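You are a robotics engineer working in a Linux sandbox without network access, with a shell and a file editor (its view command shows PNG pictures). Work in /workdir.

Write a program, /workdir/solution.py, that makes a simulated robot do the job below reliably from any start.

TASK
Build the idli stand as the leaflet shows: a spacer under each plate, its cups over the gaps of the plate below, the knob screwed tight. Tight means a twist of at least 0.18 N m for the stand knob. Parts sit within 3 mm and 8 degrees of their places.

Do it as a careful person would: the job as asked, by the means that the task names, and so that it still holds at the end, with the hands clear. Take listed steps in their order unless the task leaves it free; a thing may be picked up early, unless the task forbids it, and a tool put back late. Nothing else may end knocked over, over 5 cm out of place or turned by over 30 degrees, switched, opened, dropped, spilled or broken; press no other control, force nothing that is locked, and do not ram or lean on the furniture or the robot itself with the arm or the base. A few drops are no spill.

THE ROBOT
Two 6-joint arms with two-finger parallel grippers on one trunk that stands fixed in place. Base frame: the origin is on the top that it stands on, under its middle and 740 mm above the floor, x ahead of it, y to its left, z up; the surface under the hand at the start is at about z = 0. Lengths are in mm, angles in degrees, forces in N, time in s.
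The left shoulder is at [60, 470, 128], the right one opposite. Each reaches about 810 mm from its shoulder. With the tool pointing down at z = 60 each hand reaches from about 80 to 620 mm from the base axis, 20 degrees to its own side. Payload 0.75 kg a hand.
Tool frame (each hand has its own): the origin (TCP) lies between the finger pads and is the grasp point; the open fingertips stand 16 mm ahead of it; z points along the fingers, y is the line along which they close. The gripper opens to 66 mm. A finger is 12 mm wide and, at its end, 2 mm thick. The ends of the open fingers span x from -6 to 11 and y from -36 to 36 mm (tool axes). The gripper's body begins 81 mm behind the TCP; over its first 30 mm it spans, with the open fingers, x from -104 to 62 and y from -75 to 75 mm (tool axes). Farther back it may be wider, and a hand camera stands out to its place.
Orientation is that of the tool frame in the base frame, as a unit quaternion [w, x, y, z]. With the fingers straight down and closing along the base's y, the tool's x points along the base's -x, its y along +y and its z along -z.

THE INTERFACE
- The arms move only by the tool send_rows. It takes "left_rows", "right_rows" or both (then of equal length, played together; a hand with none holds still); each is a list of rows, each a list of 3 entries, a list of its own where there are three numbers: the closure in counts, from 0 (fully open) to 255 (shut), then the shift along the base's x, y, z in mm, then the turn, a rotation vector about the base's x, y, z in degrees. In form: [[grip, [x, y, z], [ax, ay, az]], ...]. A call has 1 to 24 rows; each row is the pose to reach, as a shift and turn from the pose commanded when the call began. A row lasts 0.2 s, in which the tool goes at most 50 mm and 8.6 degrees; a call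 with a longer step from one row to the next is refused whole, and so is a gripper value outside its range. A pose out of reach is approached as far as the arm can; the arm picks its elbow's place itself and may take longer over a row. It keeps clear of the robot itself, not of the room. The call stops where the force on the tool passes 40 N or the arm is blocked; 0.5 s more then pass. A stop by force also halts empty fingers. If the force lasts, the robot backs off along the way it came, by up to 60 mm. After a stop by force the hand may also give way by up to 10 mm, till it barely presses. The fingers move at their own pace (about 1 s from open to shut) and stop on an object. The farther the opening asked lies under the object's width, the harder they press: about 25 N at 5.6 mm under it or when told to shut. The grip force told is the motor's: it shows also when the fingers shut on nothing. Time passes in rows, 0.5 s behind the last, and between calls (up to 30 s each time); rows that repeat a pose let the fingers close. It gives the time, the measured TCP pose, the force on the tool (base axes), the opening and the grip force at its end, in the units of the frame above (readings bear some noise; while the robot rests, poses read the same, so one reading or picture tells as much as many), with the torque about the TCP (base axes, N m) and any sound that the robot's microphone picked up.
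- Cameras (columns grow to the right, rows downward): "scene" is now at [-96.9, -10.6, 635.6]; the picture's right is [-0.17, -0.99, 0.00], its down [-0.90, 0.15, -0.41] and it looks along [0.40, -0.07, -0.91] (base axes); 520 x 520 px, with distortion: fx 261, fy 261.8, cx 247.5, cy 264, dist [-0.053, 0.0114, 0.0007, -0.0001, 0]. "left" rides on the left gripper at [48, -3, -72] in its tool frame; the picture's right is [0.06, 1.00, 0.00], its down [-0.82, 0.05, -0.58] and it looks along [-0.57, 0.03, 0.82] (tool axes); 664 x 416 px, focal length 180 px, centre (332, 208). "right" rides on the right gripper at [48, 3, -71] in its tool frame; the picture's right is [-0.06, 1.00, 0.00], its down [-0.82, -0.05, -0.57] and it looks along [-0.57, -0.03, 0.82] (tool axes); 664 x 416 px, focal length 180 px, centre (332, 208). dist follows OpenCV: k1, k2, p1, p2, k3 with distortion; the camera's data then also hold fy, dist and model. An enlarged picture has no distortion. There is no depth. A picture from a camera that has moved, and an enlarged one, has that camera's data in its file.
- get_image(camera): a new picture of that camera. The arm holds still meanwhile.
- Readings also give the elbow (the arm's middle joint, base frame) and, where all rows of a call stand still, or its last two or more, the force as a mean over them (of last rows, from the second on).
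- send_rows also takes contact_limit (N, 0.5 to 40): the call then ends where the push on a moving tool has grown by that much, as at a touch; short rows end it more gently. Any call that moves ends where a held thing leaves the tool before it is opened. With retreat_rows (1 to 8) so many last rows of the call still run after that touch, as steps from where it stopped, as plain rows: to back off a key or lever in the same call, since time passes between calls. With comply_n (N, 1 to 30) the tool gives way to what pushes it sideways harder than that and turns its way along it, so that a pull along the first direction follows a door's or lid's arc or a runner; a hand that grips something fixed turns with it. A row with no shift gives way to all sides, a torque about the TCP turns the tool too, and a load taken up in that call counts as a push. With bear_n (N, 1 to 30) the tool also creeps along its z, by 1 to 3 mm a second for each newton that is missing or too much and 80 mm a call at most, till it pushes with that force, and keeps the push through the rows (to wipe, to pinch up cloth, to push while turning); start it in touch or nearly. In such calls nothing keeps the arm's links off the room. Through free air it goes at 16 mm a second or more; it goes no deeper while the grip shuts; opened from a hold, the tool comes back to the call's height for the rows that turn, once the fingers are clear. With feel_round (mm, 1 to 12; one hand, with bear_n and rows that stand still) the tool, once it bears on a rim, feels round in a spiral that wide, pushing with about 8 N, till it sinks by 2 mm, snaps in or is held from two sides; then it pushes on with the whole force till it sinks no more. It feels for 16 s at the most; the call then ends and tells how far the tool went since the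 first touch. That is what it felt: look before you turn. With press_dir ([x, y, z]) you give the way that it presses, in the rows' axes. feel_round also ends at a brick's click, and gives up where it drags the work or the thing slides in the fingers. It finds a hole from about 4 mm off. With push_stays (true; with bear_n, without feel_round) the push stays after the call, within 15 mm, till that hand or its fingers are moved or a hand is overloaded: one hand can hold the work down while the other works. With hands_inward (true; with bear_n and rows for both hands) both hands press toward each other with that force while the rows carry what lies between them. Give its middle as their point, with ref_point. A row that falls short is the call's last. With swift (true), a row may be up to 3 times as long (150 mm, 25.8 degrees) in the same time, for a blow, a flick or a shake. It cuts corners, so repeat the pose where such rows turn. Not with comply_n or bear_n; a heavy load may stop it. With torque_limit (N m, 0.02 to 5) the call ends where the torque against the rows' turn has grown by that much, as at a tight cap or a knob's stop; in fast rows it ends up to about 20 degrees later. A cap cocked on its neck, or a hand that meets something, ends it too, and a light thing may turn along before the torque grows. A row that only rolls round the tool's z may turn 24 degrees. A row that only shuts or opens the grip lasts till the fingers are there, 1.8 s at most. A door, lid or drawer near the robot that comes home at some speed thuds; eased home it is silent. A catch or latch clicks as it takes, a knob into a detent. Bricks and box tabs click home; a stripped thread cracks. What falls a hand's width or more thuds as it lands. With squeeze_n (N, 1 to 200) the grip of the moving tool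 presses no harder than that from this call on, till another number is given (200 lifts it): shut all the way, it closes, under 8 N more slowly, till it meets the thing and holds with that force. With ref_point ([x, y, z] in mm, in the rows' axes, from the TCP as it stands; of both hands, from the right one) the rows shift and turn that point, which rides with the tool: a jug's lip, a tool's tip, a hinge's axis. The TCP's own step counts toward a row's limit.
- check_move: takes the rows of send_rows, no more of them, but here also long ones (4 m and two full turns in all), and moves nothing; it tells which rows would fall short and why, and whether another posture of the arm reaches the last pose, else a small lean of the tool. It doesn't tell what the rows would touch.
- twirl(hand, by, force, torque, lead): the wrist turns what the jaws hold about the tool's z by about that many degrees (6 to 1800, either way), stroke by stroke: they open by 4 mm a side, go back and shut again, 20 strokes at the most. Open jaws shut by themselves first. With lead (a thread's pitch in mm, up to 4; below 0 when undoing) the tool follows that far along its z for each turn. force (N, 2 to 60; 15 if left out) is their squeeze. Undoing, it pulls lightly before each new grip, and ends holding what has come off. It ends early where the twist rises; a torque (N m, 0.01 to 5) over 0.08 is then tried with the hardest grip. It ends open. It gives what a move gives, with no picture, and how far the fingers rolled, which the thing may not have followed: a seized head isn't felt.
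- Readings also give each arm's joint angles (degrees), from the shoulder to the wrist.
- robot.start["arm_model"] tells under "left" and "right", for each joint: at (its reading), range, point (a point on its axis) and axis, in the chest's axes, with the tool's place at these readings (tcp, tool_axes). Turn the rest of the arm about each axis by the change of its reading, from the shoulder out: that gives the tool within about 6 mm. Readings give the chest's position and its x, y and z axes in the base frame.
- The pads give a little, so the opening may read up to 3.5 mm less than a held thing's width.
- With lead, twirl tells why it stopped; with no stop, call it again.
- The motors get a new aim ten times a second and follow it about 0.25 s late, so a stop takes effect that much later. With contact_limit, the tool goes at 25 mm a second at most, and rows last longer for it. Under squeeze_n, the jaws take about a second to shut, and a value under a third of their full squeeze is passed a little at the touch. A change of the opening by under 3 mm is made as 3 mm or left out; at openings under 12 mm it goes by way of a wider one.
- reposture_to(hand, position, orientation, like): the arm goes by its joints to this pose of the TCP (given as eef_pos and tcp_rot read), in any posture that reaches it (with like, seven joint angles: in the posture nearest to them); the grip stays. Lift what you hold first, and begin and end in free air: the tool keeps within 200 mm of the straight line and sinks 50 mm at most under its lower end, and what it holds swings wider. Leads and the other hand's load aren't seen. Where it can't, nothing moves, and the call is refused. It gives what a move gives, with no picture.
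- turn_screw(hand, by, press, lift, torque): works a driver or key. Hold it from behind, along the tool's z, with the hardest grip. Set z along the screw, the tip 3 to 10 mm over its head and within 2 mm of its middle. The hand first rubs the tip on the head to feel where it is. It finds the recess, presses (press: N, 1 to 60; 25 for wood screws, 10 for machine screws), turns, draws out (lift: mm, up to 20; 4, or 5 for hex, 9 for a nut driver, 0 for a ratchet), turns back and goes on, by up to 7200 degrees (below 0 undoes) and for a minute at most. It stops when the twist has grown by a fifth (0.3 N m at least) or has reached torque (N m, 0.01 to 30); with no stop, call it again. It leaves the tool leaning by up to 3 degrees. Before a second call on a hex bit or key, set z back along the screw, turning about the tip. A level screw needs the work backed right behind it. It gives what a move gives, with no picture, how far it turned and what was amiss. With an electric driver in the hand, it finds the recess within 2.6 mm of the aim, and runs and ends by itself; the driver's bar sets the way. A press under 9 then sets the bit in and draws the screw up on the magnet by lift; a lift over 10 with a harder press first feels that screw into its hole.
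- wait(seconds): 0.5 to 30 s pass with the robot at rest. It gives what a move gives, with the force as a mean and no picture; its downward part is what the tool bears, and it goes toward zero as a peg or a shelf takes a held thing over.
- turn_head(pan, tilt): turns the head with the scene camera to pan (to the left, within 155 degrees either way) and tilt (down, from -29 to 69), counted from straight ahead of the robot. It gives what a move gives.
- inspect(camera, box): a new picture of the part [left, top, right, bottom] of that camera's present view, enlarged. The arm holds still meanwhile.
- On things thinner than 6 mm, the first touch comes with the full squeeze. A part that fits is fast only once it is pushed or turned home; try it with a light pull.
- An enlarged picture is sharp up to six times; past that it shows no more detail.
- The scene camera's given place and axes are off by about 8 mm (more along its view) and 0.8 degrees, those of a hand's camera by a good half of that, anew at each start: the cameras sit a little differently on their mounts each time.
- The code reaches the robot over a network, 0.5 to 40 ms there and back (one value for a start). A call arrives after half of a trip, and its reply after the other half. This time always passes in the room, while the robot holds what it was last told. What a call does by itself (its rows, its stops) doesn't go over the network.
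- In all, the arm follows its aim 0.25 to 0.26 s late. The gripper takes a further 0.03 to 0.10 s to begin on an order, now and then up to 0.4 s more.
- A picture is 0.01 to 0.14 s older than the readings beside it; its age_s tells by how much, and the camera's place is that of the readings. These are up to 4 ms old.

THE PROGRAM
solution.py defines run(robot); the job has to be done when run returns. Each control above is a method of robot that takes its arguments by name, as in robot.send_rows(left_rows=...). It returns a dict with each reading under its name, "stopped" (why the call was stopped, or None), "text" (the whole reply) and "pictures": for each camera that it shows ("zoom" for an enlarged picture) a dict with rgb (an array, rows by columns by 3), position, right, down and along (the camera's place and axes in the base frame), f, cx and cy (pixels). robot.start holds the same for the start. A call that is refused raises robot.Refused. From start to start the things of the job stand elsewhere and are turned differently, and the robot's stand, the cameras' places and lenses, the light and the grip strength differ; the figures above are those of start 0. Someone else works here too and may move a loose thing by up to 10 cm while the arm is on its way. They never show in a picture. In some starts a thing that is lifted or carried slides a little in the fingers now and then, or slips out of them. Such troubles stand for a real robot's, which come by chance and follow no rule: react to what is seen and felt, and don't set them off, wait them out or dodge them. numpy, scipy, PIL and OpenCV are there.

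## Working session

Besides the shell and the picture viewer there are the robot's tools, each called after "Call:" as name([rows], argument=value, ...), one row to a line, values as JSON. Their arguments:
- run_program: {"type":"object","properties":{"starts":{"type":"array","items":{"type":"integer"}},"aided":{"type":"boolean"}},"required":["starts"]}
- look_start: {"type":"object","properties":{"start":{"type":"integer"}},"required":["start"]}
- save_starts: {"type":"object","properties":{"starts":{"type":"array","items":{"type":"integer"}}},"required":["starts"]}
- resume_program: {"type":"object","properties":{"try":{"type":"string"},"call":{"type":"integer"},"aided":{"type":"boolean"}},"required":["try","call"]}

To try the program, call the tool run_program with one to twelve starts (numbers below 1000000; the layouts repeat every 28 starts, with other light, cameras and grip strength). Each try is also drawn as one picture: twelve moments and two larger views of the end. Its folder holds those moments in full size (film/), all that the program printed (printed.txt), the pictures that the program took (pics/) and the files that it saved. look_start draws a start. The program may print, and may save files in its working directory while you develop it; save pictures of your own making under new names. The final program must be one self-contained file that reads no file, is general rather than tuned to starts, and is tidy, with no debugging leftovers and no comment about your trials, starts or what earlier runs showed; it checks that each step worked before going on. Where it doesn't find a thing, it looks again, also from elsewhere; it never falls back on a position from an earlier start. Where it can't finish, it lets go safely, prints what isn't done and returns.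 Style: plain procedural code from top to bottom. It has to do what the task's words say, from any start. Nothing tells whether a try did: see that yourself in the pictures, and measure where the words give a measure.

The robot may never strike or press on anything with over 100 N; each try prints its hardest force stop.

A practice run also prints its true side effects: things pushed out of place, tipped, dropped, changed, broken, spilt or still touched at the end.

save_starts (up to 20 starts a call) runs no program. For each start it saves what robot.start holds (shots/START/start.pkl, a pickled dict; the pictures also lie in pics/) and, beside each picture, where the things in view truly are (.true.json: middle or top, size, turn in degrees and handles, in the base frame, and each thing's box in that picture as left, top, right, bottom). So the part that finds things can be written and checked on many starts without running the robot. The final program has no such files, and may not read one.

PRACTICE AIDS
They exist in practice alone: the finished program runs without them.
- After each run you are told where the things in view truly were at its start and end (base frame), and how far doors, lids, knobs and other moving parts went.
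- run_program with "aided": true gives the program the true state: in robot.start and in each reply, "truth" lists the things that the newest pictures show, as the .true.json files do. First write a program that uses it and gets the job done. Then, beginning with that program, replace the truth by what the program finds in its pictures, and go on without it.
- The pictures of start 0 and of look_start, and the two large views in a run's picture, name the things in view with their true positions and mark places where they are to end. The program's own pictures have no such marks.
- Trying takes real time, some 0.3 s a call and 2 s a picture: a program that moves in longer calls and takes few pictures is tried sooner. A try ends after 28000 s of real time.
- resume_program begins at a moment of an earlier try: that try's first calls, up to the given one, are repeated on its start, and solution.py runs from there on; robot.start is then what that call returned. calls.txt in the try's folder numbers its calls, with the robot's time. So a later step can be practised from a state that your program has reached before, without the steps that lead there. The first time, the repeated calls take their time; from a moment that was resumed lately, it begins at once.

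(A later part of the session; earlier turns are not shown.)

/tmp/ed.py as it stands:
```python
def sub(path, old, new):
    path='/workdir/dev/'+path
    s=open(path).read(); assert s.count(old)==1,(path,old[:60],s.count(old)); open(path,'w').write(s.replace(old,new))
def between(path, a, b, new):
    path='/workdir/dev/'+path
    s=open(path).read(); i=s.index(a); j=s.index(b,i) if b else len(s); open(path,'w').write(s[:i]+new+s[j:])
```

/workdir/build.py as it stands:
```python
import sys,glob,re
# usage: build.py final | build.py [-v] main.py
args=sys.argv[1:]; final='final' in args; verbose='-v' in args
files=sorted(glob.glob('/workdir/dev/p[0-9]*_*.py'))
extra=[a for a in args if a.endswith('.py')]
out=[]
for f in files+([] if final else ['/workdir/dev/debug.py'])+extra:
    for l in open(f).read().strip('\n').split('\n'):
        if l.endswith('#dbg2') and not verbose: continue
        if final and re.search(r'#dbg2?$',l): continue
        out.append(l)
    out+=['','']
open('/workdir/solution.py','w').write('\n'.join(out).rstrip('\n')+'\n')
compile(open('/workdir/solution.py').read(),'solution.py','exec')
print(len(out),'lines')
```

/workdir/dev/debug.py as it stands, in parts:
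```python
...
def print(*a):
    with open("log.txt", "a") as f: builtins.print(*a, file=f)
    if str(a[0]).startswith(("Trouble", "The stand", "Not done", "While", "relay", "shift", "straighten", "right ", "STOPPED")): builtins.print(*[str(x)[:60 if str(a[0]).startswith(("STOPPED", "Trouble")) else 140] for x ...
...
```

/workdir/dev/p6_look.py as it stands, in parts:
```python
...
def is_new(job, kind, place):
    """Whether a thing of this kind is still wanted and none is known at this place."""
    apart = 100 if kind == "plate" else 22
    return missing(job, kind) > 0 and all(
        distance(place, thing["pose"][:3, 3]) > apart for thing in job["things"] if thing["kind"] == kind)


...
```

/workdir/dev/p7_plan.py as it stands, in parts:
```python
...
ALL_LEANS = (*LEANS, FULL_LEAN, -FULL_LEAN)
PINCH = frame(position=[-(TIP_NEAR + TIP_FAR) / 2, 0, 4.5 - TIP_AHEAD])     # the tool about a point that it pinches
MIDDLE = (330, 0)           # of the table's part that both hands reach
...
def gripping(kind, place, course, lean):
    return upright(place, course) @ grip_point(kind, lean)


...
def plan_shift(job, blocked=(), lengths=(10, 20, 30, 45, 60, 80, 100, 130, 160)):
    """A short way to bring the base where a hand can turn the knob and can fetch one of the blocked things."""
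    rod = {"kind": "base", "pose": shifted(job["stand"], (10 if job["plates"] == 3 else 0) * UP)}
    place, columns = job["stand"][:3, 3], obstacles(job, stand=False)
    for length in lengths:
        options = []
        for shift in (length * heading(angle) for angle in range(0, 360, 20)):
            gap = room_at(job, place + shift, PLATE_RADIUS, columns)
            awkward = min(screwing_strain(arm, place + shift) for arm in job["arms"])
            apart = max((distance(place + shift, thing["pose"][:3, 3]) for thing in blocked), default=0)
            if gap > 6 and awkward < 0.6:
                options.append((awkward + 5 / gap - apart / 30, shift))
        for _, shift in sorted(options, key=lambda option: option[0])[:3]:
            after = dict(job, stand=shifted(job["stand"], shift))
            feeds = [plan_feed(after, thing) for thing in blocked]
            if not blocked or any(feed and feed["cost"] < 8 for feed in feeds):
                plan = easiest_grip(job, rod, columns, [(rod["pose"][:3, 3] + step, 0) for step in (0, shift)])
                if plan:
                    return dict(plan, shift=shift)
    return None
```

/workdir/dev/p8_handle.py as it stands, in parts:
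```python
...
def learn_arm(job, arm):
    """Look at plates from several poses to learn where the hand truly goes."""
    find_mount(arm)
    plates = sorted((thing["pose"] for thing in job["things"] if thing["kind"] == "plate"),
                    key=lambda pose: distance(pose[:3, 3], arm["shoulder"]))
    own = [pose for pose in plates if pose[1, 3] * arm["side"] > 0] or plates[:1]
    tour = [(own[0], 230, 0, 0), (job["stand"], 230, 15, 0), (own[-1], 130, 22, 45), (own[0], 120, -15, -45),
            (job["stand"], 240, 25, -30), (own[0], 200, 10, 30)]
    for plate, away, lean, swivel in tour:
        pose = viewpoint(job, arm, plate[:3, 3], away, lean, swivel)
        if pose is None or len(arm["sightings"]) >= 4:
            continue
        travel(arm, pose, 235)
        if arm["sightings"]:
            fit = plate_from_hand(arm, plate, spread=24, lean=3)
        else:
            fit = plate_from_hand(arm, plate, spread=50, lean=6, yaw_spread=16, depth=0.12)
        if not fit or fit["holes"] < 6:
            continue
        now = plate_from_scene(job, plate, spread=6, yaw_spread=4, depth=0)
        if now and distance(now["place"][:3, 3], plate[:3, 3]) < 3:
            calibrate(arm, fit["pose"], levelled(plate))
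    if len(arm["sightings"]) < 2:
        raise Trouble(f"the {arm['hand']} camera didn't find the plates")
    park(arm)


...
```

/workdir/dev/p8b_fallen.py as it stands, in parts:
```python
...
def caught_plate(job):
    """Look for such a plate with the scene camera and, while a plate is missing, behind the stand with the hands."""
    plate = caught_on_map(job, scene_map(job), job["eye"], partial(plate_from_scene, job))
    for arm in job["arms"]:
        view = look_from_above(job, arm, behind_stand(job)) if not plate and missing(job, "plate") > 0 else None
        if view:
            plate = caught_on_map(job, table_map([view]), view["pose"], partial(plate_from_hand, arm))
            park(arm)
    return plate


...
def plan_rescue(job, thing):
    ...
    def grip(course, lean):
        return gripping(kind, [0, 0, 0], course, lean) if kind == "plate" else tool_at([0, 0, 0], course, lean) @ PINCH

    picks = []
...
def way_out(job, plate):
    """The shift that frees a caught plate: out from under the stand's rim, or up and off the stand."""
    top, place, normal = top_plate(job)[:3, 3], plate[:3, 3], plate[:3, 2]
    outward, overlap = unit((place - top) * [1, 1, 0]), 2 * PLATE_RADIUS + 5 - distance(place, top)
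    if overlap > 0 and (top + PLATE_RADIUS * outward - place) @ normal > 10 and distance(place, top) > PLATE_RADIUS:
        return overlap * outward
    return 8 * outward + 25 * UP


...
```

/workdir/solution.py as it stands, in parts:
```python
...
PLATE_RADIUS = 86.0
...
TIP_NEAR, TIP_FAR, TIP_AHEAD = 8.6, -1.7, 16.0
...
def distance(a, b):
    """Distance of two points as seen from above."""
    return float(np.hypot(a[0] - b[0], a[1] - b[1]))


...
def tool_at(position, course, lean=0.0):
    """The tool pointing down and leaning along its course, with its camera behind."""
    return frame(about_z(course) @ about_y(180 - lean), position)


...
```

```bash
cd /workdir && cat dev/p2_edges.py | grep -v '#dbg'; sed -n 1,141p dev/p3_things.py | grep -v '#dbg'
```

```text
# ---------------------------------------------------------------- pictures and edge models

def make_view(picture):
    """A picture with its lens and with the camera's pose as the robot tells it."""
    axes = np.array([picture["right"], picture["down"], picture["along"]], float).T
    u, _, vt = np.linalg.svd(axes)
    rgb = np.asarray(picture["rgb"], np.float32)
    return {"rgb": rgb, "f": float(picture["f"]),
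            "centre": np.array([picture["cx"], picture["cy"]]) - 0.5,
            "told": frame(u @ vt, picture["position"])}


def project(view, points):
    """Pixels of points that are given in the camera's frame."""
    points = np.asarray(points, float)
    return view["centre"] + view["f"] * points[..., :2] / np.maximum(points[..., 2:], 1e-3)


def inside(view, pixels, margin=2):
    height, width = view["rgb"].shape[:2]
    return np.all((pixels >= margin) & (pixels <= np.array([width, height]) - 1 - margin), -1)


def sample(image, pixels):
    pixels = np.asarray(pixels, np.float32)
    return cv2.remap(image, pixels[..., 0], pixels[..., 1], cv2.INTER_LINEAR,
                     borderMode=cv2.BORDER_REPLICATE)


def slopes(view, blur):
    """Colour gradients of the picture along its columns and rows."""
    key = ("slopes", round(blur, 1))
    if key not in view:
        soft = cv2.GaussianBlur(view["rgb"], (0, 0), key[1])
        view[key] = [cv2.Scharr(soft, cv2.CV_32F, *axis) / 100 for axis in ((1, 0), (0, 1))]
    return view[key]


def circle(centre, radius, count, weight=1.0, hole=0):
    """Edge points of a level circle: rows of place, tangent, weight and hole number.

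    A hole is dark inside, and as glare changes its apparent size only its middle counts.
    The number -1 marks the outline of something dark.
    """
    angles = (np.arange(count) + 0.5) * 2 * np.pi / count
    out = np.stack([np.cos(angles), np.sin(angles), 0 * angles], 1)
    return np.c_[centre + radius * out, np.cross(UP, out),
                 np.full(count, weight), np.full(count, hole)]


def edge_normals(view, pose, edges):
    points = apply(pose, edges[:, :3])
    pixels = project(view, points)
    along = unit(project(view, points + 0.01 * edges[:, 3:6] @ pose[:3, :3].T) - pixels + 1e-12)
    return pixels, np.stack([-along[:, 1], along[:, 0]], 1), points[:, 2] > 5


def find_edges(view, pose, edges, reach):
    """For each model point the picture's edge within reach (pixels) along its normal.

    Gives the edges' pixels and normals, which were found, how clear they are and which lie in view.
    """
    pixels, normals, ahead = edge_normals(view, pose, edges)
    steps = np.linspace(-reach, reach, 25)
    spots = pixels[:, None] + steps[None, :, None] * normals[:, None]
    gx, gy = (sample(image, spots) for image in slopes(view, float(np.clip(reach / 5, 0.6, 2.5))))
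    across = gx * normals[:, None, :1] + gy * normals[:, None, 1:]
    aside = gy * normals[:, None, :1] - gx * normals[:, None, 1:]
    strength = np.linalg.norm(across, axis=2)
    good = (strength > 1.5 * np.linalg.norm(aside, axis=2)) & (strength > 0.35)
    good &= (edges[:, 7:8] == 0) | (across.sum(2) > 0)
    good[:, 1:-1] &= (strength[:, 1:-1] >= strength[:, :-2]) & (strength[:, 1:-1] > strength[:, 2:])
    good[:, [0, -1]] = False
    merit = good * np.sqrt(strength) * (1 - 0.7 * (steps / reach) ** 2)
    best = np.clip(merit.argmax(1), 1, len(steps) - 2)
    rows = np.arange(len(best))
    low, mid, high = (strength[rows, best + k] for k in (-1, 0, 1))
    offset = steps[best] + (steps[1] - steps[0]) * (high - low) / (2 * (2 * mid - low - high) + 1e-9)
    seen = ahead & inside(view, pixels)
    found = seen & (merit.max(1) > 0)
    hole = np.maximum(edges[:, 7], 0).astype(int)
    count = np.bincount(hole, found)
    offset -= (hole > 0) * (np.bincount(hole, offset * found) / np.maximum(count, 1))[hole]
    found &= (hole == 0) | (count >= 0.8 * np.bincount(hole))[hole]
    return pixels + (offset * found)[:, None] * normals, normals, found, np.minimum(mid / 2, 1), seen


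def fit_edges(view, pose, model, reaches, slack):
    """Refine an object's pose in the camera's frame so that its edges meet the picture's.

    model is an array of edge points or a function of the pose that gives one, reaches are
    the search widths in mm, slack is how far (mm, degrees) the pose may stray from the guess.
    """
    guess = pose
    prior = 1 / np.repeat(np.asarray(slack, float), 3)
    for reach in reaches:
        edges = model(pose) if callable(model) else model
        scale = view["f"] / max(pose[2, 3], 30)
        reach = max(reach * scale, 1.3)
        targets, normals, found, clear, seen = find_edges(view, pose, edges, reach)
        width = max(reach / 4, 0.3)
        for _ in range(4):
            points = apply(pose, edges[:, :3])
            error = ((targets - project(view, points)) * normals).sum(1)
            depth = np.maximum(points[:, 2:], 5)
            pull = np.c_[normals, -(normals * points[:, :2]).sum(1) / depth[:, 0]] * view["f"] / depth
            jacobian = np.c_[pull, np.radians(np.cross(points - pose[:3, 3], pull))]
            weight = found * clear * edges[:, 6] / (1 + (error / width) ** 2) ** 2 / (2 * width) ** 2
            information = jacobian.T @ (jacobian * weight[:, None]) + np.diag(prior ** 2)
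            pose = nudged(pose, np.linalg.solve(
                information, jacobian.T @ (weight * error) - prior ** 2 * difference(pose, guess)))
    hit = found * np.exp(-(error / (1.5 * width)) ** 2)
    return {"pose": pose, "hit": hit, "seen": seen, "score": float(hit @ edges[:, 6] / edges[:, 6].sum())}


def rectify(view, pose, half, step):
    """The picture as it lies on the plane z = 0 of pose, half mm to each side."""
    axis = np.arange(-round(half / step), round(half / step) + 1) * step
    x, y = np.meshgrid(axis, axis)
    points = apply(pose, np.stack([x, y, 0 * x], -1))
    pixels = project(view, points)
    blur = max(0.4 * step * view["f"] / max(pose[2, 3], 30), 0.3)
    image = sample(cv2.GaussianBlur(view["rgb"], (0, 0), blur), pixels)
    return image, inside(view, pixels, 1) & (points[..., 2] > 5)


def edge_field(image, valid, blur):
    """Edge directions (as doubled angles) with their strength levelled out."""
    tone = 40 * np.log(image + 25)
    gx, gy = (cv2.Scharr(tone, cv2.CV_32F, *axis) / 32 for axis in ((1, 0), (0, 1)))
    xx, yy, xy = (gx * gx).sum(2), (gy * gy).sum(2), (gx * gy).sum(2)
    gain = valid / (cv2.GaussianBlur(xx + yy, (0, 0), 1.2) + 3)
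    field = np.stack([(xx - yy) * gain, 2 * xy * gain], -1).astype(np.float32)
    return cv2.GaussianBlur(field, (0, 0), blur)


def search_edges(view, poses, edges, spread, step, yaws, sizes):
    """Coarse search round each of the poses; gives the best places, the best first."""
    radius = int(np.ceil(np.hypot(edges[:, 0], edges[:, 1]).max() * max(sizes) / step)) + 1
    stencils = []
    for yaw in yaws:
        points, along = (edges[:, k:k + 3] @ about_z(yaw).T for k in (0, 3))
        marks = np.stack([along[:, 1] ** 2 - along[:, 0] ** 2, -2 * along[:, 0] * along[:, 1]], 1)
        for size in sizes:
            stencil = np.zeros((2 * radius + 1, 2 * radius + 1, 2), np.float32)
            cells = np.round(points[:, :2] * size / step).astype(int) + radius
            np.add.at(stencil, (cells[:, 1], cells[:, 0]), marks * edges[:, 6:7] / edges[:, 6].sum())
            stencils.append((yaw, size, stencil))
    places = []
    for pose in poses:
        field = edge_field(*rectify(view, pose, radius * step + spread, step), 0.9)
        for yaw, size, stencil in stencils:
            scores = cv2.matchTemplate(field, stencil, cv2.TM_CCORR)
            _, score, _, cell = cv2.minMaxLoc(scores)
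            offset = (np.array(cell) - (len(scores) - 1) / 2) * step
            place = pose @ upright([*offset, 0], yaw)
            place[:3, 3] /= size
            places.append((score, place))
    return [place for _, place in sorted(places, key=lambda item: -item[0])]


# ---------------------------------------------------------------- plates

HOLES = [radius * heading(45 + 90 * k + side)
         for k in range(4) for radius, side in ((61, 0), (72, -6), (72, 6))]
HOLE_EDGES = np.vstack([circle(place, 1.8, 10, 1.5, k + 1) for k, place in enumerate(HOLES)])
CUPS = [CUP_CIRCLE * heading(90 * k) for k in range(4)]
CUP_EDGES = np.vstack([circle(place, CUP_RADIUS, 60, 0.6) for place in CUPS])
RIM_EDGES = circle(1.6 * UP, 86.1, 150, 0.4)
OUTLINE_EDGES = np.vstack([CUP_EDGES, RIM_EDGES])
PLATE_EDGES = np.vstack([HOLE_EDGES, OUTLINE_EDGES])


def refine_plate(view, pose):
    """Fit a plate, and count its holes and the share of its cups' rims that show beside the fingers."""
    pose = fit_edges(view, pose, OUTLINE_EDGES, (4, 3, 2), (30, 8))["pose"]
    fit = fit_edges(view, pose, PLATE_EDGES, (2, 1.5, 1, 0.8, 0.8), (30, 8))
    greys = sample(view["rgb"], project(view, apply(fit["pose"], PLATE_EDGES[:, :3]))[None])[0].mean(1)
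    in_sight = fit["seen"] & (greys > 0.42 * np.median(greys))
    holes, cups, _ = np.split(np.c_[fit["hit"], in_sight], np.cumsum([len(HOLE_EDGES), len(CUP_EDGES)]))
    fit["holes"] = int((holes[:, 0].reshape(12, -1).mean(1) > 0.45).sum())
    fit["cups"] = cups.prod(1).sum() / max(cups[:, 1].sum(), 0.55 * len(cups))
    return fit


def find_plate(view, guess, spread=12, yaw_spread=12, lean=0, depth=0.06):
    """A plate's pose in the camera's frame near guess, or None where none shows."""
    leans = [(0, 0)] + [lean * heading(angle)[:2] for angle in range(0, 360, 60) if lean]
    poses = [guess @ frame(turn([x, y, 0])) for x, y in leans]
    yaws = np.arange(-round(yaw_spread / 4), round(yaw_spread / 4) + 1) * 4
    sizes = 1.03 ** np.arange(-round(depth / 0.03), round(depth / 0.03) + 1)
    best = None
    for place in search_edges(view, poses, PLATE_EDGES, spread, 2.0, yaws, sizes)[:6]:
        fit = refine_plate(view, place)
        if best is None or fit["score"] > best["score"]:
            best = fit
        if best["holes"] >= 8 and best["score"] > 0.45:
            break
    best = max(best, refine_plate(view, best["pose"]), key=lambda fit: fit["score"])
    return best if best["cups"] + 0.02 * best["holes"] > 0.49 else None


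# ---------------------------------------------------------------- fingers, spacers and the knob

def line(start, end, count, weight=1.0):
    """Edge points of a straight line; the thing lies to its left in the picture."""
    start, end = np.asarray(start, float), np.asarray(end, float)
    points = start + np.linspace(0.1, 0.9, count)[:, None] * (end - start)
    return np.c_[points, np.tile(unit(end - start), (count, 1)), np.full(count, weight), np.zeros(count)]


def finger_edges():
    """Outline of the open fingertips in the tool frame."""
    near, far = np.array([TIP_NEAR, 33, TIP_AHEAD]), np.array([TIP_FAR, 33, TIP_AHEAD])
    strokes = [(near + [3.1, 3.66, -12], near + [0, 0.73, 0], 16), (near, far, 12),
               (far, far + [-4.07, 0, -24], 20)]
    mirror = np.array([1, -1, 1])
    return np.vstack([line(a, b, n) for a, b, n in strokes]
                     + [line(b * mirror, a * mirror, n) for a, b, n in strokes])


def cylinder_outline(pose, radius, low, high, weight=1.0, ends=(True, True)):
    """Outline of a cylinder along z, as the camera sees it."""
    eye = inverse(pose)[:3, 3]
    parts = []
    for height, outward, wanted in ((low, -1, ends[0]), (high, 1, ends[1])):
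        ring = circle(height * UP, radius, 48, weight)
        side_shows = ring[:, :2] @ eye[:2] > radius ** 2
        face_shows = (eye[2] - height) * outward > 0
        ring[:, 3:6] *= 1 if eye[2] > height else -1
        parts.append(ring[wanted & (side_shows != face_shows)])
    if np.hypot(*eye[:2]) > radius:
        toward = np.degrees(np.arctan2(eye[1], eye[0]))
        half = np.degrees(np.arccos(radius / np.hypot(*eye[:2])))
        right, left = radius * heading(toward + half), radius * heading(toward - half)
        parts += [line(right + low * UP, right + high * UP, 14, weight),
                  line(left + high * UP, left + low * UP, 14, weight)]
    return np.vstack(parts)


def uncovered(pose, edges, radius, low, high):
    """Those edge points that the camera doesn't see in line with a cylinder along z."""
    sights = unit(inverse(pose)[:3, 3] - edges[:, :3])
    x, y, z = (edges[:, :3] + np.arange(-40, 41)[:, None, None] * sights).T
    return edges[~((np.hypot(x, y) < radius) & (z > low) & (z < high)).any(1)]


def knob_edges(pose):
    """Outline of the knob, and its bore where that shows; its origin is the middle of the neck's end."""
    neck = cylinder_outline(pose, KNOB_NECK_RADIUS, 0, KNOB_NECK - 2, 1.0, (True, False))
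    head = cylinder_outline(pose, KNOB_RADIUS, KNOB_NECK, KNOB_RIM, 0.5)
    head[abs(head[:, 5]) > 0.5, 6] = 0.15
    parts = [uncovered(pose, neck, KNOB_RADIUS + 0.5, KNOB_NECK, KNOB_RIM + 1),
             uncovered(pose, head, KNOB_NECK_RADIUS + 0.5, 0, KNOB_NECK)]
    if unit(inverse(pose)[:3, 3])[2] < -0.5:
        parts.append(circle(0 * UP, ROD_RADIUS, 24, 0.6) * [1, 1, 1, -1, -1, -1, 1, 1])
    edges = np.vstack(parts)
    edges[:, 7] = -1
    return edges


def outline_contrast(view, pose, edges, shifts):
    """For each shift of the pose, how much darker the picture is inside the outline than outside."""
    _, normals, _ = edge_normals(view, pose, edges)
    points = apply(pose, edges[:, :3])
    scale = view["f"] / points[:, 2].mean()
    tone = np.log(cv2.GaussianBlur(view["rgb"].mean(2), (0, 0), max(0.4 * scale, 0.5)) + 15)
    pixels = project(view, points + shifts[:, None])
    inner, outer = (sample(tone, pixels + side * scale * normals) for side in (-1, 1))
    return (np.clip(outer - inner, -0.6, 0.6) * inside(view, pixels)) @ edges[:, 6] / edges[:, 6].sum()


def search_dark(view, pose, edges, across, along):
    """Shift pose, across and along the sight, till the outline best encloses something black."""
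    axes = align(UP, unit(apply(pose, edges[:, :3]).mean(0)))
    shifts = np.mgrid[-across:across + 1, -across:across + 1, -along:along + 1:2].reshape(3, -1).T @ axes.T
    return shifted(pose, shifts[outline_contrast(view, pose, edges, shifts).argmax()])


def find_fingers(view, guess):
    """The tool's pose in the frame of its camera, from the open fingertips."""
    edges = finger_edges()
    pose = search_dark(view, guess, edges, 12, 20)
    fit = fit_edges(view, pose, edges, (2, 1.5, 1, 0.6, 0.4), (20, 0.3))
    return fit if fit["score"] > 0.5 else None


def find_knob(view, guess, spread=15, lean=2.0):
    """The knob's pose in the camera's frame near guess, or None."""
    pose = search_dark(view, guess, knob_edges(guess), spread, max(spread - 5, 0))
    fit = fit_edges(view, pose, knob_edges, (3, 2, 1.5, 1, 1, 0.8), (spread / 5, lean))
    fit["score"] = outline_contrast(view, fit["pose"], knob_edges(fit["pose"]), np.zeros((1, 3)))[0]
    return fit if fit["score"] > 0.22 else None


FACE_EDGES = np.vstack([circle(SPACER_HEIGHT * UP, 8.55, 60), circle(SPACER_HEIGHT * UP, 5.65, 40)])


def spacer_edges(pose):
    """Top face, bore and outline of a spacer; its origin is the middle of its underside."""
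    eye = inverse(pose)[:3, 3]
    if eye[2] < SPACER_HEIGHT + 0.15 * np.hypot(*eye[:2]):
        return cylinder_outline(pose, SPACER_RADIUS, 0.2, SPACER_HEIGHT - 0.2)
    bore = circle((SPACER_HEIGHT - 1.15) * UP, 4.5, 32, 0.7)
    rise = eye - bore[:, :3]
    clear = np.linalg.norm(bore[:, :2] + rise[:, :2] * 1.15 / rise[:, 2:], axis=1) < 5.4
    shoulder = circle((SPACER_HEIGHT - 0.45) * UP, 9.0, 60, 0.5)
    near = shoulder[:, :2] @ unit(eye[:2]) > -2
    return np.vstack([FACE_EDGES, bore[clear], shoulder[near],
                      cylinder_outline(pose, 9.0, 0.45, SPACER_HEIGHT - 0.45, 0.5, (True, False))])


def find_spacer(view, guess, spread=12, depth=0.12, lean=2.0):
    """A spacer's pose in the camera's frame near guess, or None."""
    top = frame(position=SPACER_HEIGHT * UP)
    tilts = [(0, 0)] + [1.5 * lean * heading(angle)[:2] for angle in range(0, 360, 60) if lean > 3]
    poses = [guess @ top @ frame(turn([x, y, 0])) for x, y in tilts]
    sizes = 1.025 ** np.arange(-round(depth / 0.025), round(depth / 0.025) + 1)
    places = search_edges(view, poses, FACE_EDGES, spread, 0.35, [0], sizes)
    fits = [fit_edges(view, place @ inverse(top), spacer_edges, (0.6, 0.4, 0.3, 0.2, 0.2), (10, lean))
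            for place in places[:7]]
    fit = max(fits, key=lambda each: each["score"])
    return fit if fit["score"] > 0.4 else None


def bore_contrast(view, pose):
    """How clearly the dark gap between the rod and a bore shows at a pose in the camera's frame."""
    tone = np.log(view["rgb"].mean(2) + 10)
    x, y, _ = inverse(pose)[:3, 3]
    outward = np.array([heading(np.degrees(np.arctan2(y, x)) + angle) for angle in range(-120, 121, 10)])
    shifts = np.mgrid[-1.5:2:0.5, -1.5:2:0.5, 0:1].reshape(3, -1, 1).transpose(1, 2, 0)
    rings = [sample(tone, project(view, apply(pose, radius * outward + shifts)))
             for radius in (3.8, 4.4, 5.0, 6.8, 7.6)]
    gap, face = np.min(rings[:3], 0), np.min(rings[3:], 0)
    return np.clip(face - gap, -0.3, 0.6).mean(1).max()


# ---------------------------------------------------------------- spacers and knobs that may have fallen over

RIMS = {"spacer": [(SPACER_RADIUS, 0), (SPACER_RADIUS, SPACER_HEIGHT)],
        "knob": [(KNOB_NECK_RADIUS, 0), (KNOB_RADIUS, KNOB_NECK), (KNOB_RADIUS, KNOB_RIM), (8, KNOB_HEIGHT)]}
TILTS = {"spacer": (0, 90), "knob": (0, 72, 90, 180)}   # at which they come to rest
```

```bash
cd /workdir && sed -n '/  press/,$p' runs/043_start314/log.txt | grep "  step\|  press\|  roll\|  axis\|twist" | tail -42 | cut -c1-110 | sed 's/^  //' | paste - - | column -t -s$'\t'; for d in runs/03[0-8]_* runs/041_*; do t=$(grep '  twist' $d/log.txt | awk '{printf "%s(%s) ",$2,$3}'); n=$(echo $t | wc -w); [ $n -gt 1 ] && echo "$(basename $d) $t"; done
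```

```text
033_start231 0.18(7) 0.22(8) 0.31(4) 
035_start253 0.26(9) 0.277(6) 
038_start254 0.263(10) 0.263(12) 0.33(3) 
038_start286 0.27(6) 0.29(3) bash: column: command not found
grep: runs/036_start256/log.txt: No such file or directory
```

```bash
cd /workdir && sed -n '/  press/,$p' runs/043_start314/log.txt | grep "  step\|  press\|  roll\|  axis\|twist" | tail -42 | cut -c1-90 | sed 's/^  //' | paste - - 
```

```text
roll 155.0 0.07 16.5 None	axis [ 0.   0.  -0.2] -0.0 tcp [ -0.1  -1.9 147.1]
press 17.0 30.4 434.6	roll 15.0 0.07 16.1 None
roll 155.0 0.06 16.9 None	axis [ 0.1 -1.1  0.2] 0.0 tcp [ -1.   -2.7 145.1]
press 16.6 30.1 456.5	roll 15.0 0.04 15.5 None
roll 155.0 0.09 16.0 None	axis [ 0.2 -0.  -0.1] 0.0 tcp [  0.2  -0.8 148.9]
press 14.4 30.1 479.0	roll 15.0 0.08 10.6 None
roll 155.0 0.17 10.7 None	axis [-0.2 -0.2 -0.3] -0.4 tcp [ -1.9  -2.2 151.3]
press 16.8 30.4 499.2	step -27.0 0.13 16.6 0.06
step -24.0 0.16 17.6 0.06	step -21.0 0.19 17.5 0.06
step -18.0 0.21 16.2 0.06	step -15.0 0.13 15.3 0.06
step -12.0 0.21 16.4 0.06	step -9.0 0.16 14.2 0.06
step -6.0 0.21 15.3 0.06	twist 0.133 8
axis [-0.   0.   0.1] -0.4 tcp [ -0.9  -0.6 145.1]	press 20.4 30.1 514.8
step -27.0 0.16 19.5 0.06	step -24.0 0.11 19.4 0.06
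step -21.0 0.17 20.9 0.06	step -18.0 0.22 20.2 0.06
step -16.0 0.28 18.9 0.06	step -12.0 0.16 17.0 0.06
step -9.0 0.19 16.6 0.06	step -6.0 0.18 17.1 0.06
step -3.0 0.17 16.2 0.06	twist 0.163 9
axis [ 1.1  0.3 -0.1] -0.3 tcp [ -0.7   0.1 143.4]	press 7.8 30.1 534.2
step -28.0 0.34 5.7 0.06	step -25.0 0.36 8.4 0.06
step -21.0 0.32 6.2 0.06	twist 0.28 3
```

```bash
cd /workdir && cat > /tmp/e9.py <<'EOF'
exec(open('/tmp/ed.py').read())
sub('p7_plan.py','''4.5 - TIP_AHEAD])     # the tool about a point that it pinches''','''4.5 - TIP_AHEAD])     # the tool about a pinched point''')
sub('p7_plan.py','''            apart = max((distance(place + shift, thing["pose"][:3, 3]) for thing in blocked), default=0)''','''            room = max((distance(place + shift, thing["pose"][:3, 3]) for thing in blocked), default=0)''')
sub('p7_plan.py','''5 / gap - apart / 30''','''5 / gap - room / 30''')
sub('p6_look.py','''    apart = 100 if kind == "plate" else 22
''','''    least = 100 if kind == "plate" else 22
''')
sub('p6_look.py','''[:3, 3]) > apart for thing''','''[:3, 3]) > least for thing''')
f='p8b_fallen.py'
sub(f,'''"""Look for such a plate with the scene camera and, while a plate is missing, behind the stand with the hands."""''','''"""Look for such a plate with the scene camera and, if one is missing, behind the stand with the hands."""''')
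sub(f,'''        return gripping(kind, [0, 0, 0], course, lean) if kind == "plate" else tool_at([0, 0, 0], course, lean) @ PINCH
''','''        origin = np.zeros(3)
        return gripping(kind, origin, course, lean) if kind == "plate" else tool_at(origin, course, lean) @ PINCH
''')
sub(f,'''    if overlap > 0 and (top + PLATE_RADIUS * outward - place) @ normal > 10 and distance(place, top) > PLATE_RADIUS:
''','''    if 0 < overlap < PLATE_RADIUS + 5 and (top + PLATE_RADIUS * outward - place) @ normal > 10:
''')
sub('p8_handle.py','''* arm["side"] > 0] or plates[:1]''','''* arm["side"] > 0] or plates[:1] or [job["stand"]]''')
EOF
python3 /tmp/e9.py; python3 build.py final; awk 'length>115' solution.py; python3 - <<'EOF'
import ast,re,builtins,symtable
src=open('/workdir/solution.py').read(); t=ast.parse(src)
defs=[]
for n in t.body:
    if isinstance(n,(ast.FunctionDef,ast.ClassDef)): defs.append(n.name)
    elif isinstance(n,ast.Assign):
        for x in n.targets: defs+=[y.id for y in ast.walk(x) if isinstance(y,ast.Name)]
    elif isinstance(n,(ast.Import,ast.ImportFrom)): defs+=[a.asname or a.name for a in n.names]
loads={n.id for n in ast.walk(t) if isinstance(n,ast.Name) and isinstance(n.ctx,ast.Load)}
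print('unused',[d for d in defs if d not in loads]); print('dups',[d for d in set(defs) if defs.count(d)>1])
def walk(s):
    for y in s.get_symbols():
        if y.is_global() and y.is_referenced() and y.get_name() not in defs and not hasattr(builtins,y.get_name()): print('undefined',s.get_name(),y.get_name())
        if s.get_type()=='function' and y.is_local() and y.get_name() in defs: print('shadow',s.get_name(),y.get_name())
    for c in s.get_children(): walk(c)
walk(symtable.symtable(src,'s','exec'))
for f in ast.walk(t):
    if isinstance(f,ast.FunctionDef):
        ld={n.id for n in ast.walk(f) if isinstance(n,ast.Name) and isinstance(n.ctx,ast.Load)}
        st={n.id for n in ast.walk(f) if isinstance(n,ast.Name) and isinstance(n.ctx,ast.Store)}|{a.arg for a in f.args.args}
        u=st-ld-{'_'}
        if u: print('unused local',f.name,u)
print(len(re.findall(r'\n\n\n\n',src)),'triple blanks')
EOF
grep -n '#' solution.py | grep -v '# -----' | cut -c1-140
```

```text
2161 lines
unused ['run']
dups []
undefined top k
undefined top radius
undefined top side
undefined top place
undefined top tilt
undefined top angle
0 triple blanks
20:# The parts. A plate's origin is the middle of its flat upper face.
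22:PLATE_REST = 12.0           # upper face of a plate that lies on the table
23:BASE_REST = 30.0            # upper face of the base's own plate
25:CUP_CIRCLE, CUP_RADIUS = 51.03, 29.3    # from the hub to a cup's middle, and from there to its edge
28:ROD_TOP = 129.0             # over the base's plate
29:STOREY = 34.0               # from one plate of the stand to the next
32:KNOB_NECK, KNOB_RIM, KNOB_HEIGHT = 19.0, 30.2, 33.0     # where its neck, its fluted rim and its dome end
33:KNOB_SEAT = 3 * STOREY + HUB_TOP    # over the base's plate
36:CARRY_HEIGHT = 185.0        # of a carried part's origin, clear of the rod
37:FIRST_LOOK = 75.0           # how high over a grasp the hand first looks at the part
39:# The corners of a fingertip in the tool frame.
486:TILTS = {"spacer": (0, 90), "knob": (0, 72, 90, 180)}   # at which they come to rest
646:WAIST_LIMIT = 75.0          # toward the robot's middle
647:JOINT_ENDS = np.array([170, 80, 164, 170, 124.5, 170])      # a little inside each joint's range
648:LEAST_BEND = 11.0           # of the elbow: a straight arm is hard to steer
649:FRICTION = np.array([0.28, 0.62, 0.48, 0.13, 0.12, 0.3])    # how far each joint trails its command
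650:SLACK = np.array([0.09, 0.12, 0.1, 0.1, 0.05, 0.3])        # errors not worth setting a joint going for
651:STIFFNESS = 3500.0          # of shoulder and elbow, N mm for each degree
1155:FULL_LEAN = 37              # with more, the gripper's body comes too near the table
1157:PINCH = frame(position=[-(TIP_NEAR + TIP_FAR) / 2, 0, 4.5 - TIP_AHEAD])     # the tool about a pinched point
1158:MIDDLE = (330, 0)           # of the table's part that both hands reach
1179:        before[points[:, 2] < 20] += 4      # a fingertip may come right up to its foot
1394:FED = 5.3                   # a part that sinks so far below the rod's tip is on the rod
1653:OPENINGS = {"plate": 66, "spacer": 34, "knob": 50}      # narrow enough to dip into a cup
1681:        places += [pose, nudged(pose, np.r_[0, 0, 0, 180 * unit(eye - pose[:3, 3])])]      # both look alike
1843:STROKE = 155.0              # the wrist rolls from so far back to so far ahead
1844:DOWN_FORCES = (15, 20, 10, 24)      # too little lets the stand turn on the table, too much lets the fingers slip
1845:TIGHT, TIGHT_ENOUGH = 0.27, 0.22    # N m beyond what the wrist and the running thread take
1916:ROUNDS = 12                 # fresh starts after trouble, at the most
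1917:STEPS = 20                  # in one round, at the most
```

```bash
cd /workdir && cp -r dev /tmp/dev_bak9 && cp solution.py /tmp/final1.py && md5sum solution.py
```

```text
8c17dbc50d8d5e5645e84b6d166099ce  solution.py
```

Call:
run_program(starts=[14,15,16,17,18,19,20,21,22,23,24,25])

```text
start 14: the program ran to its end; ended at 535 s after 405 calls; force stops 0; side effects: none; picture: runs/044_start14/film.png
truly, at the start (base frame, mm): idli stand base middle [358.0, -67.0, 79.0], turned -86.0 degrees; spacer middle [404.0, 244.0, 8.0], turned 179.0 degrees; idli plate middle [273.0, 237.0, 13.0], turned 13.0 degrees; spacer middle [257.0, 95.0, 8.0], turned -124.0 degrees; idli plate middle [152.0, -278.0, 13.0], turned -77.0 degrees; spacer middle [394.0, 96.0, 8.0], turned 166.0 degrees; idli plate middle [514.0, -333.0, 13.0], turned 40.0 degrees; stand knob middle [517.0, 38.0, 17.0], turned -22.0 degrees; leaflet middle [667.0, 155.0, 133.0], turned -89.0 degrees
truly, at the end (base frame, mm): idli stand base middle [359.0, -67.0, 79.0], turned -85.0 degrees; spacer middle [360.0, -67.0, 120.0], turned 109.0 degrees; idli plate middle [360.0, -67.0, 133.0], turned -42.0 degrees; spacer middle [359.0, -66.0, 86.0], turned -119.0 degrees; idli plate middle [359.0, -66.0, 65.0], turned -131.0 degrees; spacer middle [360.0, -67.0, 52.0], turned 171.0 degrees; idli plate middle [359.0, -66.0, 99.0], turned 94.0 degrees; stand knob middle [359.0, -67.0, 162.0], turned -65.0 degrees
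Trouble: the spacer isn't where it was seen
The stand is built and its knob is tight.

start 15: the program ran to its end; ended at 468 s after 340 calls; force stops 0; side effects: none; picture: runs/044_start15/film.png
truly, at the start (base frame, mm): idli stand base middle [241.0, -20.0, 79.0], turned -101.0 degrees; spacer middle [428.0, 193.0, 8.0], turned -31.0 degrees; idli plate middle [166.0, 255.0, 13.0], turned 41.0 degrees; spacer middle [407.0, 120.0, 8.0], turned 174.0 degrees; idli plate middle [219.0, -289.0, 13.0], turned -96.0 degrees; spacer middle [359.0, 192.0, 8.0], turned 102.0 degrees; idli plate middle [541.0, -219.0, 13.0], turned 33.0 degrees; stand knob middle [433.0, 58.0, 17.0], turned -26.0 degrees; leaflet middle [619.0, 214.0, 133.0], turned -90.0 degrees
truly, at the end (base frame, mm): idli stand base middle [196.0, -55.0, 79.0], turned -104.0 degrees; spacer middle [196.0, -54.0, 120.0], turned -99.0 degrees; idli plate middle [196.0, -54.0, 99.0], turned -14.0 degrees; spacer middle [196.0, -55.0, 52.0], turned 142.0 degrees; idli plate middle [196.0, -54.0, 65.0], turned -59.0 degrees; spacer middle [196.0, -55.0, 86.0], turned 41.0 degrees; idli plate middle [196.0, -54.0, 133.0], turned 121.0 degrees; stand knob middle [196.0, -55.0, 162.0], turned -106.0 degrees; leaflet middle [619.0, 214.0, 133.0], turned -90.0 degrees
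The stand is built and its knob is tight.

start 16: the program ran to its end; ended at 515 s after 386 calls; force stops 0; side effects: none; picture: runs/044_start16/film.png
truly, at the start (base frame, mm): idli stand base middle [181.0, -22.0, 79.0], turned -80.0 degrees; spacer middle [330.0, 209.0, 8.0], turned -76.0 degrees; idli plate middle [181.0, 292.0, 13.0], turned -112.0 degrees; spacer middle [340.0, 356.0, 8.0], turned -59.0 degrees; idli plate middle [81.0, -256.0, 13.0], turned 91.0 degrees; spacer middle [250.0, 151.0, 8.0], turned -4.0 degrees; idli plate middle [352.0, -272.0, 13.0], turned 119.0 degrees; stand knob middle [365.0, 38.0, 17.0], turned -27.0 degrees; leaflet middle [516.0, 233.0, 133.0], turned -91.0 degrees
truly, at the end (base frame, mm): idli stand base middle [209.0, 33.0, 79.0], turned -81.0 degrees; spacer middle [209.0, 33.0, 86.0], turned -93.0 degrees; idli plate middle [209.0, 33.0, 65.0], turned -126.0 degrees; spacer middle [209.0, 33.0, 120.0], turned -92.0 degrees; idli plate middle [209.0, 33.0, 99.0], turned 99.0 degrees; spacer middle [209.0, 33.0, 52.0], turned 41.0 degrees; idli plate middle [209.0, 34.0, 133.0], turned 143.0 degrees; stand knob middle [209.0, 33.0, 162.0], turned 5.0 degrees; leaflet middle [516.0, 233.0, 133.0], turned -91.0 degrees
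Trouble: the base isn't where it was seen
The stand is built and its knob is tight.

start 17: the program ran to its end; ended at 584 s after 440 calls; force stops 0; side effects: none; picture: runs/044_start17/film.png
truly, at the start (base frame, mm): idli stand base middle [214.0, 35.0, 79.0], turned 78.0 degrees; spacer middle [385.0, 253.0, 8.0], turned 129.0 degrees; idli plate middle [134.0, 279.0, 13.0], turned 53.0 degrees; spacer middle [350.0, 54.0, 8.0], turned 29.0 degrees; idli plate middle [115.0, -229.0, 13.0], turned -109.0 degrees; spacer middle [420.0, 149.0, 8.0], turned 72.0 degrees; idli plate middle [439.0, -233.0, 13.0], turned 20.0 degrees; stand knob middle [365.0, 171.0, 17.0], turned -13.0 degrees; leaflet middle [562.0, 181.0, 133.0], turned -91.0 degrees
truly, at the end (base frame, mm): idli stand base middle [153.0, -27.0, 79.0], turned 66.0 degrees; spacer middle [153.0, -28.0, 120.0], turned 42.0 degrees; idli plate middle [154.0, -27.0, 99.0], turned 66.0 degrees; spacer middle [152.0, -27.0, 52.0], turned -50.0 degrees; idli plate middle [153.0, -27.0, 65.0], turned -159.0 degrees; spacer middle [152.0, -27.0, 86.0], turned -15.0 degrees; idli plate middle [153.0, -27.0, 133.0], turned 20.0 degrees; stand knob middle [153.0, -27.0, 162.0], turned -119.0 degrees; leaflet middle [562.0, 181.0, 133.0], turned -91.0 degrees
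Trouble: the stand isn't where it was seen
Trouble: the right arm was stopped: stopped in row 5 (right hand): the held thing left the tool; the commanded pose is now the measured one
The stand is built and its knob is tight.

start 18: the program ran to its end; ended at 482 s after 358 calls; force stops 0; side effects: none; picture: runs/044_start18/film.png
truly, at the start (base frame, mm): idli stand base middle [230.0, -3.0, 79.0], turned 92.0 degrees; spacer middle [475.0, 28.0, 8.0], turned 139.0 degrees; idli plate middle [288.0, 268.0, 13.0], turned -97.0 degrees; spacer middle [509.0, 217.0, 8.0], turned 47.0 degrees; idli plate middle [147.0, -237.0, 13.0], turned 49.0 degrees; spacer middle [480.0, -111.0, 8.0], turned 6.0 degrees; idli plate middle [575.0, -240.0, 13.0], turned -95.0 degrees; stand knob middle [459.0, 139.0, 17.0], turned 162.0 degrees; leaflet middle [656.0, 142.0, 133.0], turned -89.0 degrees
truly, at the end (base frame, mm): idli stand base middle [229.0, 1.0, 79.0], turned 93.0 degrees; spacer middle [229.0, 0.0, 52.0], turned 121.0 degrees; idli plate middle [229.0, 1.0, 99.0], turned -88.0 degrees; spacer middle [230.0, 1.0, 120.0], turned 16.0 degrees; idli plate middle [229.0, 1.0, 65.0], turned 48.0 degrees; idli plate middle [229.0, 1.0, 133.0], turned -43.0 degrees; stand knob middle [229.0, 1.0, 162.0], turned 97.0 degrees
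The stand is built and its knob is tight.

start 19: the program ran to its end; ended at 524 s after 401 calls; force stops 0; side effects: none; picture: runs/044_start19/film.png
truly, at the start (base frame, mm): idli stand base middle [214.0, 52.0, 79.0], turned -90.0 degrees; spacer middle [388.0, 307.0, 8.0], turned -107.0 degrees; idli plate middle [212.0, 302.0, 13.0], turned 30.0 degrees; spacer middle [364.0, 122.0, 8.0], turned 17.0 degrees; idli plate middle [158.0, -286.0, 13.0], turned -130.0 degrees; spacer middle [399.0, 160.0, 8.0], turned -3.0 degrees; idli plate middle [512.0, -99.0, 13.0], turned 93.0 degrees; stand knob middle [269.0, -95.0, 17.0], turned 41.0 degrees; leaflet middle [566.0, 255.0, 133.0], turned -91.0 degrees
truly, at the end (base frame, mm): idli stand base middle [216.0, 55.0, 79.0], turned -88.0 degrees; spacer middle [216.0, 56.0, 120.0], turned -141.0 degrees; idli plate middle [215.0, 56.0, 65.0], turned 46.0 degrees; spacer middle [216.0, 56.0, 52.0], turned 43.0 degrees; idli plate middle [216.0, 56.0, 133.0], turned -45.0 degrees; spacer middle [216.0, 56.0, 86.0], turned -4.0 degrees; idli plate middle [216.0, 56.0, 99.0], turned -179.0 degrees; stand knob middle [216.0, 55.0, 162.0], turned 38.0 degrees; leaflet middle [566.0, 255.0, 133.0], turned -91.0 degrees
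Trouble: the left arm was stopped: stopped in row 6 (left hand): the held thing left the tool; the commanded pose is now the measured one
The stand is built and its knob is tight.

start 20: the program ran to its end; ended at 500 s after 384 calls; force stops 0; side effects: none; picture: runs/044_start20/film.png
truly, at the start (base frame, mm): idli stand base middle [255.0, 7.0, 79.0], turned 135.0 degrees; spacer middle [431.0, -110.0, 8.0], turned -22.0 degrees; idli plate middle [144.0, 291.0, 13.0], turned -94.0 degrees; spacer middle [415.0, 3.0, 8.0], turned -157.0 degrees; idli plate middle [221.0, -312.0, 13.0], turned 107.0 degrees; spacer middle [344.0, 258.0, 8.0], turned 147.0 degrees; idli plate middle [525.0, -260.0, 13.0], turned 53.0 degrees; stand knob middle [338.0, 193.0, 17.0], turned 55.0 degrees; leaflet middle [609.0, 200.0, 133.0], turned -90.0 degrees
truly, at the end (base frame, mm): idli stand base middle [256.0, 11.0, 79.0], turned 135.0 degrees; spacer middle [256.0, 10.0, 86.0], turned -1.0 degrees; idli plate middle [256.0, 10.0, 65.0], turned -90.0 degrees; spacer middle [257.0, 11.0, 52.0], turned 180.0 degrees; idli plate middle [257.0, 11.0, 99.0], turned 134.0 degrees; spacer middle [256.0, 12.0, 120.0], turned 133.0 degrees; idli plate middle [257.0, 12.0, 133.0], turned 89.0 degrees; stand knob middle [256.0, 11.0, 162.0], turned 13.0 degrees; leaflet middle [609.0, 200.0, 133.0], turned -90.0 degrees
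Trouble: the spacer isn't where it was seen
The stand is built and its knob is tight.

start 21: the program ran to its end; ended at 466 s after 335 calls; force stops 0; side effects: none; picture: runs/044_start21/film.png
truly, at the start (base frame, mm): idli stand base middle [346.0, 63.0, 79.0], turned -78.0 degrees; spacer middle [423.0, 413.0, 8.0], turned 31.0 degrees; idli plate middle [93.0, 217.0, 13.0], turned 91.0 degrees; spacer middle [495.0, 223.0, 8.0], turned -72.0 degrees; idli plate middle [131.0, -181.0, 13.0], turned 137.0 degrees; spacer middle [351.0, 193.0, 8.0], turned -27.0 degrees; idli plate middle [493.0, -175.0, 13.0], turned -93.0 degrees; stand knob middle [461.0, 304.0, 17.0], turned 150.0 degrees; leaflet middle [655.0, 229.0, 133.0], turned -92.0 degrees
truly, at the end (base frame, mm): idli stand base middle [346.0, 65.0, 79.0], turned -77.0 degrees; idli plate middle [345.0, 65.0, 99.0], turned -168.0 degrees; spacer middle [346.0, 64.0, 86.0], turned -78.0 degrees; idli plate middle [346.0, 64.0, 133.0], turned 56.0 degrees; spacer middle [346.0, 65.0, 52.0], turned 13.0 degrees; idli plate middle [347.0, 65.0, 65.0], turned -33.0 degrees; stand knob middle [346.0, 65.0, 162.0], turned 80.0 degrees; leaflet middle [655.0, 229.0, 133.0], turned -92.0 degrees
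The stand is built and its knob is tight.

start 22: the program ran to its end; ended at 464 s after 339 calls; force stops 0; side effects: none; picture: runs/044_start22/film.png
truly, at the start (base frame, mm): idli stand base middle [235.0, 7.0, 79.0], turned -82.0 degrees; spacer middle [311.0, 265.0, 8.0], turned -57.0 degrees; idli plate middle [118.0, 268.0, 13.0], turned 63.0 degrees; spacer middle [293.0, 374.0, 8.0], turned 81.0 degrees; idli plate middle [177.0, -243.0, 13.0], turned -20.0 degrees; spacer middle [350.0, 203.0, 8.0], turned -61.0 degrees; idli plate middle [443.0, -248.0, 13.0], turned 126.0 degrees; stand knob middle [377.0, 104.0, 17.0], turned 164.0 degrees; leaflet middle [543.0, 328.0, 133.0], turned -91.0 degrees
truly, at the end (base frame, mm): idli stand base middle [235.0, 1.0, 79.0], turned -82.0 degrees; spacer middle [235.0, 0.0, 86.0], turned -93.0 degrees; idli plate middle [235.0, 0.0, 99.0], turned 98.0 degrees; spacer middle [235.0, 1.0, 120.0], turned 45.0 degrees; idli plate middle [235.0, 2.0, 65.0], turned -37.0 degrees; spacer middle [235.0, 1.0, 52.0], turned -92.0 degrees; idli plate middle [235.0, 1.0, 133.0], turned 142.0 degrees; stand knob middle [235.0, 1.0, 162.0], turned 166.0 degrees; leaflet middle [543.0, 328.0, 133.0], turned -91.0 degrees
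The stand is built and its knob is tight.

start 23: the program ran to its end; ended at 477 s after 350 calls; force stops 0; side effects: none; picture: runs/044_start23/film.png
truly, at the start (base frame, mm): idli stand base middle [312.0, -9.0, 79.0], turned -85.0 degrees; spacer middle [444.0, 217.0, 8.0], turned 150.0 degrees; idli plate middle [216.0, 239.0, 13.0], turned 100.0 degrees; spacer middle [459.0, 261.0, 8.0], turned 136.0 degrees; idli plate middle [175.0, -251.0, 13.0], turned -87.0 degrees; spacer middle [437.0, 103.0, 8.0], turned 114.0 degrees; idli plate middle [412.0, -282.0, 13.0], turned 99.0 degrees; stand knob middle [367.0, 145.0, 17.0], turned -143.0 degrees; leaflet middle [604.0, 160.0, 133.0], turned -85.0 degrees
truly, at the end (base frame, mm): idli stand base middle [310.0, -15.0, 79.0], turned -85.0 degrees; spacer middle [310.0, -15.0, 86.0], turned 173.0 degrees; idli plate middle [310.0, -15.0, 65.0], turned 50.0 degrees; idli plate middle [310.0, -14.0, 99.0], turned -85.0 degrees; spacer middle [310.0, -14.0, 52.0], turned 102.0 degrees; idli plate middle [310.0, -15.0, 133.0], turned 140.0 degrees; stand knob middle [310.0, -15.0, 162.0], turned 166.0 degrees
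The stand is built and its knob is tight.

start 24: the program ran to its end; ended at 643 s after 501 calls; force stops 0; side effects: none; picture: runs/044_start24/film.png
truly, at the start (base frame, mm): idli stand base middle [180.0, 2.0, 79.0], turned -96.0 degrees; spacer middle [322.0, 188.0, 8.0], turned -115.0 degrees; idli plate middle [87.0, 253.0, 13.0], turned 32.0 degrees; spacer middle [276.0, 144.0, 8.0], turned -129.0 degrees; idli plate middle [136.0, -281.0, 13.0], turned -154.0 degrees; spacer middle [310.0, 358.0, 8.0], turned 143.0 degrees; idli plate middle [466.0, -175.0, 13.0], turned 51.0 degrees; stand knob middle [264.0, 209.0, 17.0], turned 172.0 degrees; leaflet middle [509.0, 200.0, 133.0], turned -90.0 degrees
truly, at the end (base frame, mm): idli stand base middle [193.0, 4.0, 79.0], turned -94.0 degrees; spacer middle [193.0, 4.0, 86.0], turned -167.0 degrees; idli plate middle [193.0, 4.0, 65.0], turned 41.0 degrees; spacer middle [193.0, 4.0, 52.0], turned -158.0 degrees; idli plate middle [193.0, 4.0, 99.0], turned 176.0 degrees; spacer middle [193.0, 4.0, 120.0], turned 56.0 degrees; idli plate middle [193.0, 4.0, 133.0], turned 131.0 degrees; stand knob middle [193.0, 4.0, 162.0], turned 102.0 degrees; leaflet middle [509.0, 200.0, 133.0], turned -90.0 degrees
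Trouble: the spacer isn't where it was seen
Trouble: the right arm was stopped: stopped in row 5 (right hand): the held thing left the tool; the commanded pose is now the measured one
Trouble: the right arm was stopped: stopped in row 7 (right hand): the held thing left the tool; the commanded pose is now the measured one
The stand is built and its knob is tight.

start 25: the program ran to its end; ended at 441 s after 323 calls; force stops 0; side effects: none; picture: runs/044_start25/film.png
truly, at the start (base frame, mm): idli stand base middle [242.0, 57.0, 79.0], turned -87.0 degrees; spacer middle [416.0, 168.0, 8.0], turned 151.0 degrees; idli plate middle [125.0, 282.0, 13.0], turned 70.0 degrees; spacer middle [336.0, 199.0, 8.0], turned -179.0 degrees; idli plate middle [217.0, -298.0, 13.0], turned 37.0 degrees; spacer middle [341.0, 280.0, 8.0], turned 20.0 degrees; idli plate middle [538.0, -152.0, 13.0], turned 74.0 degrees; stand knob middle [274.0, 202.0, 17.0], turned 88.0 degrees; leaflet middle [564.0, 190.0, 133.0], turned -91.0 degrees
truly, at the end (base frame, mm): idli stand base middle [247.0, 56.0, 79.0], turned -86.0 degrees; spacer middle [247.0, 56.0, 86.0], turned 145.0 degrees; idli plate middle [247.0, 56.0, 65.0], turned 48.0 degrees; spacer middle [247.0, 56.0, 52.0], turned 138.0 degrees; idli plate middle [248.0, 55.0, 99.0], turned 93.0 degrees; spacer middle [247.0, 55.0, 120.0], turned -11.0 degrees; idli plate middle [248.0, 56.0, 133.0], turned 138.0 degrees; stand knob middle [247.0, 56.0, 162.0], turned 56.0 degrees; leaflet middle [564.0, 190.0, 133.0], turned -91.0 degrees
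The stand is built and its knob is tight.
```

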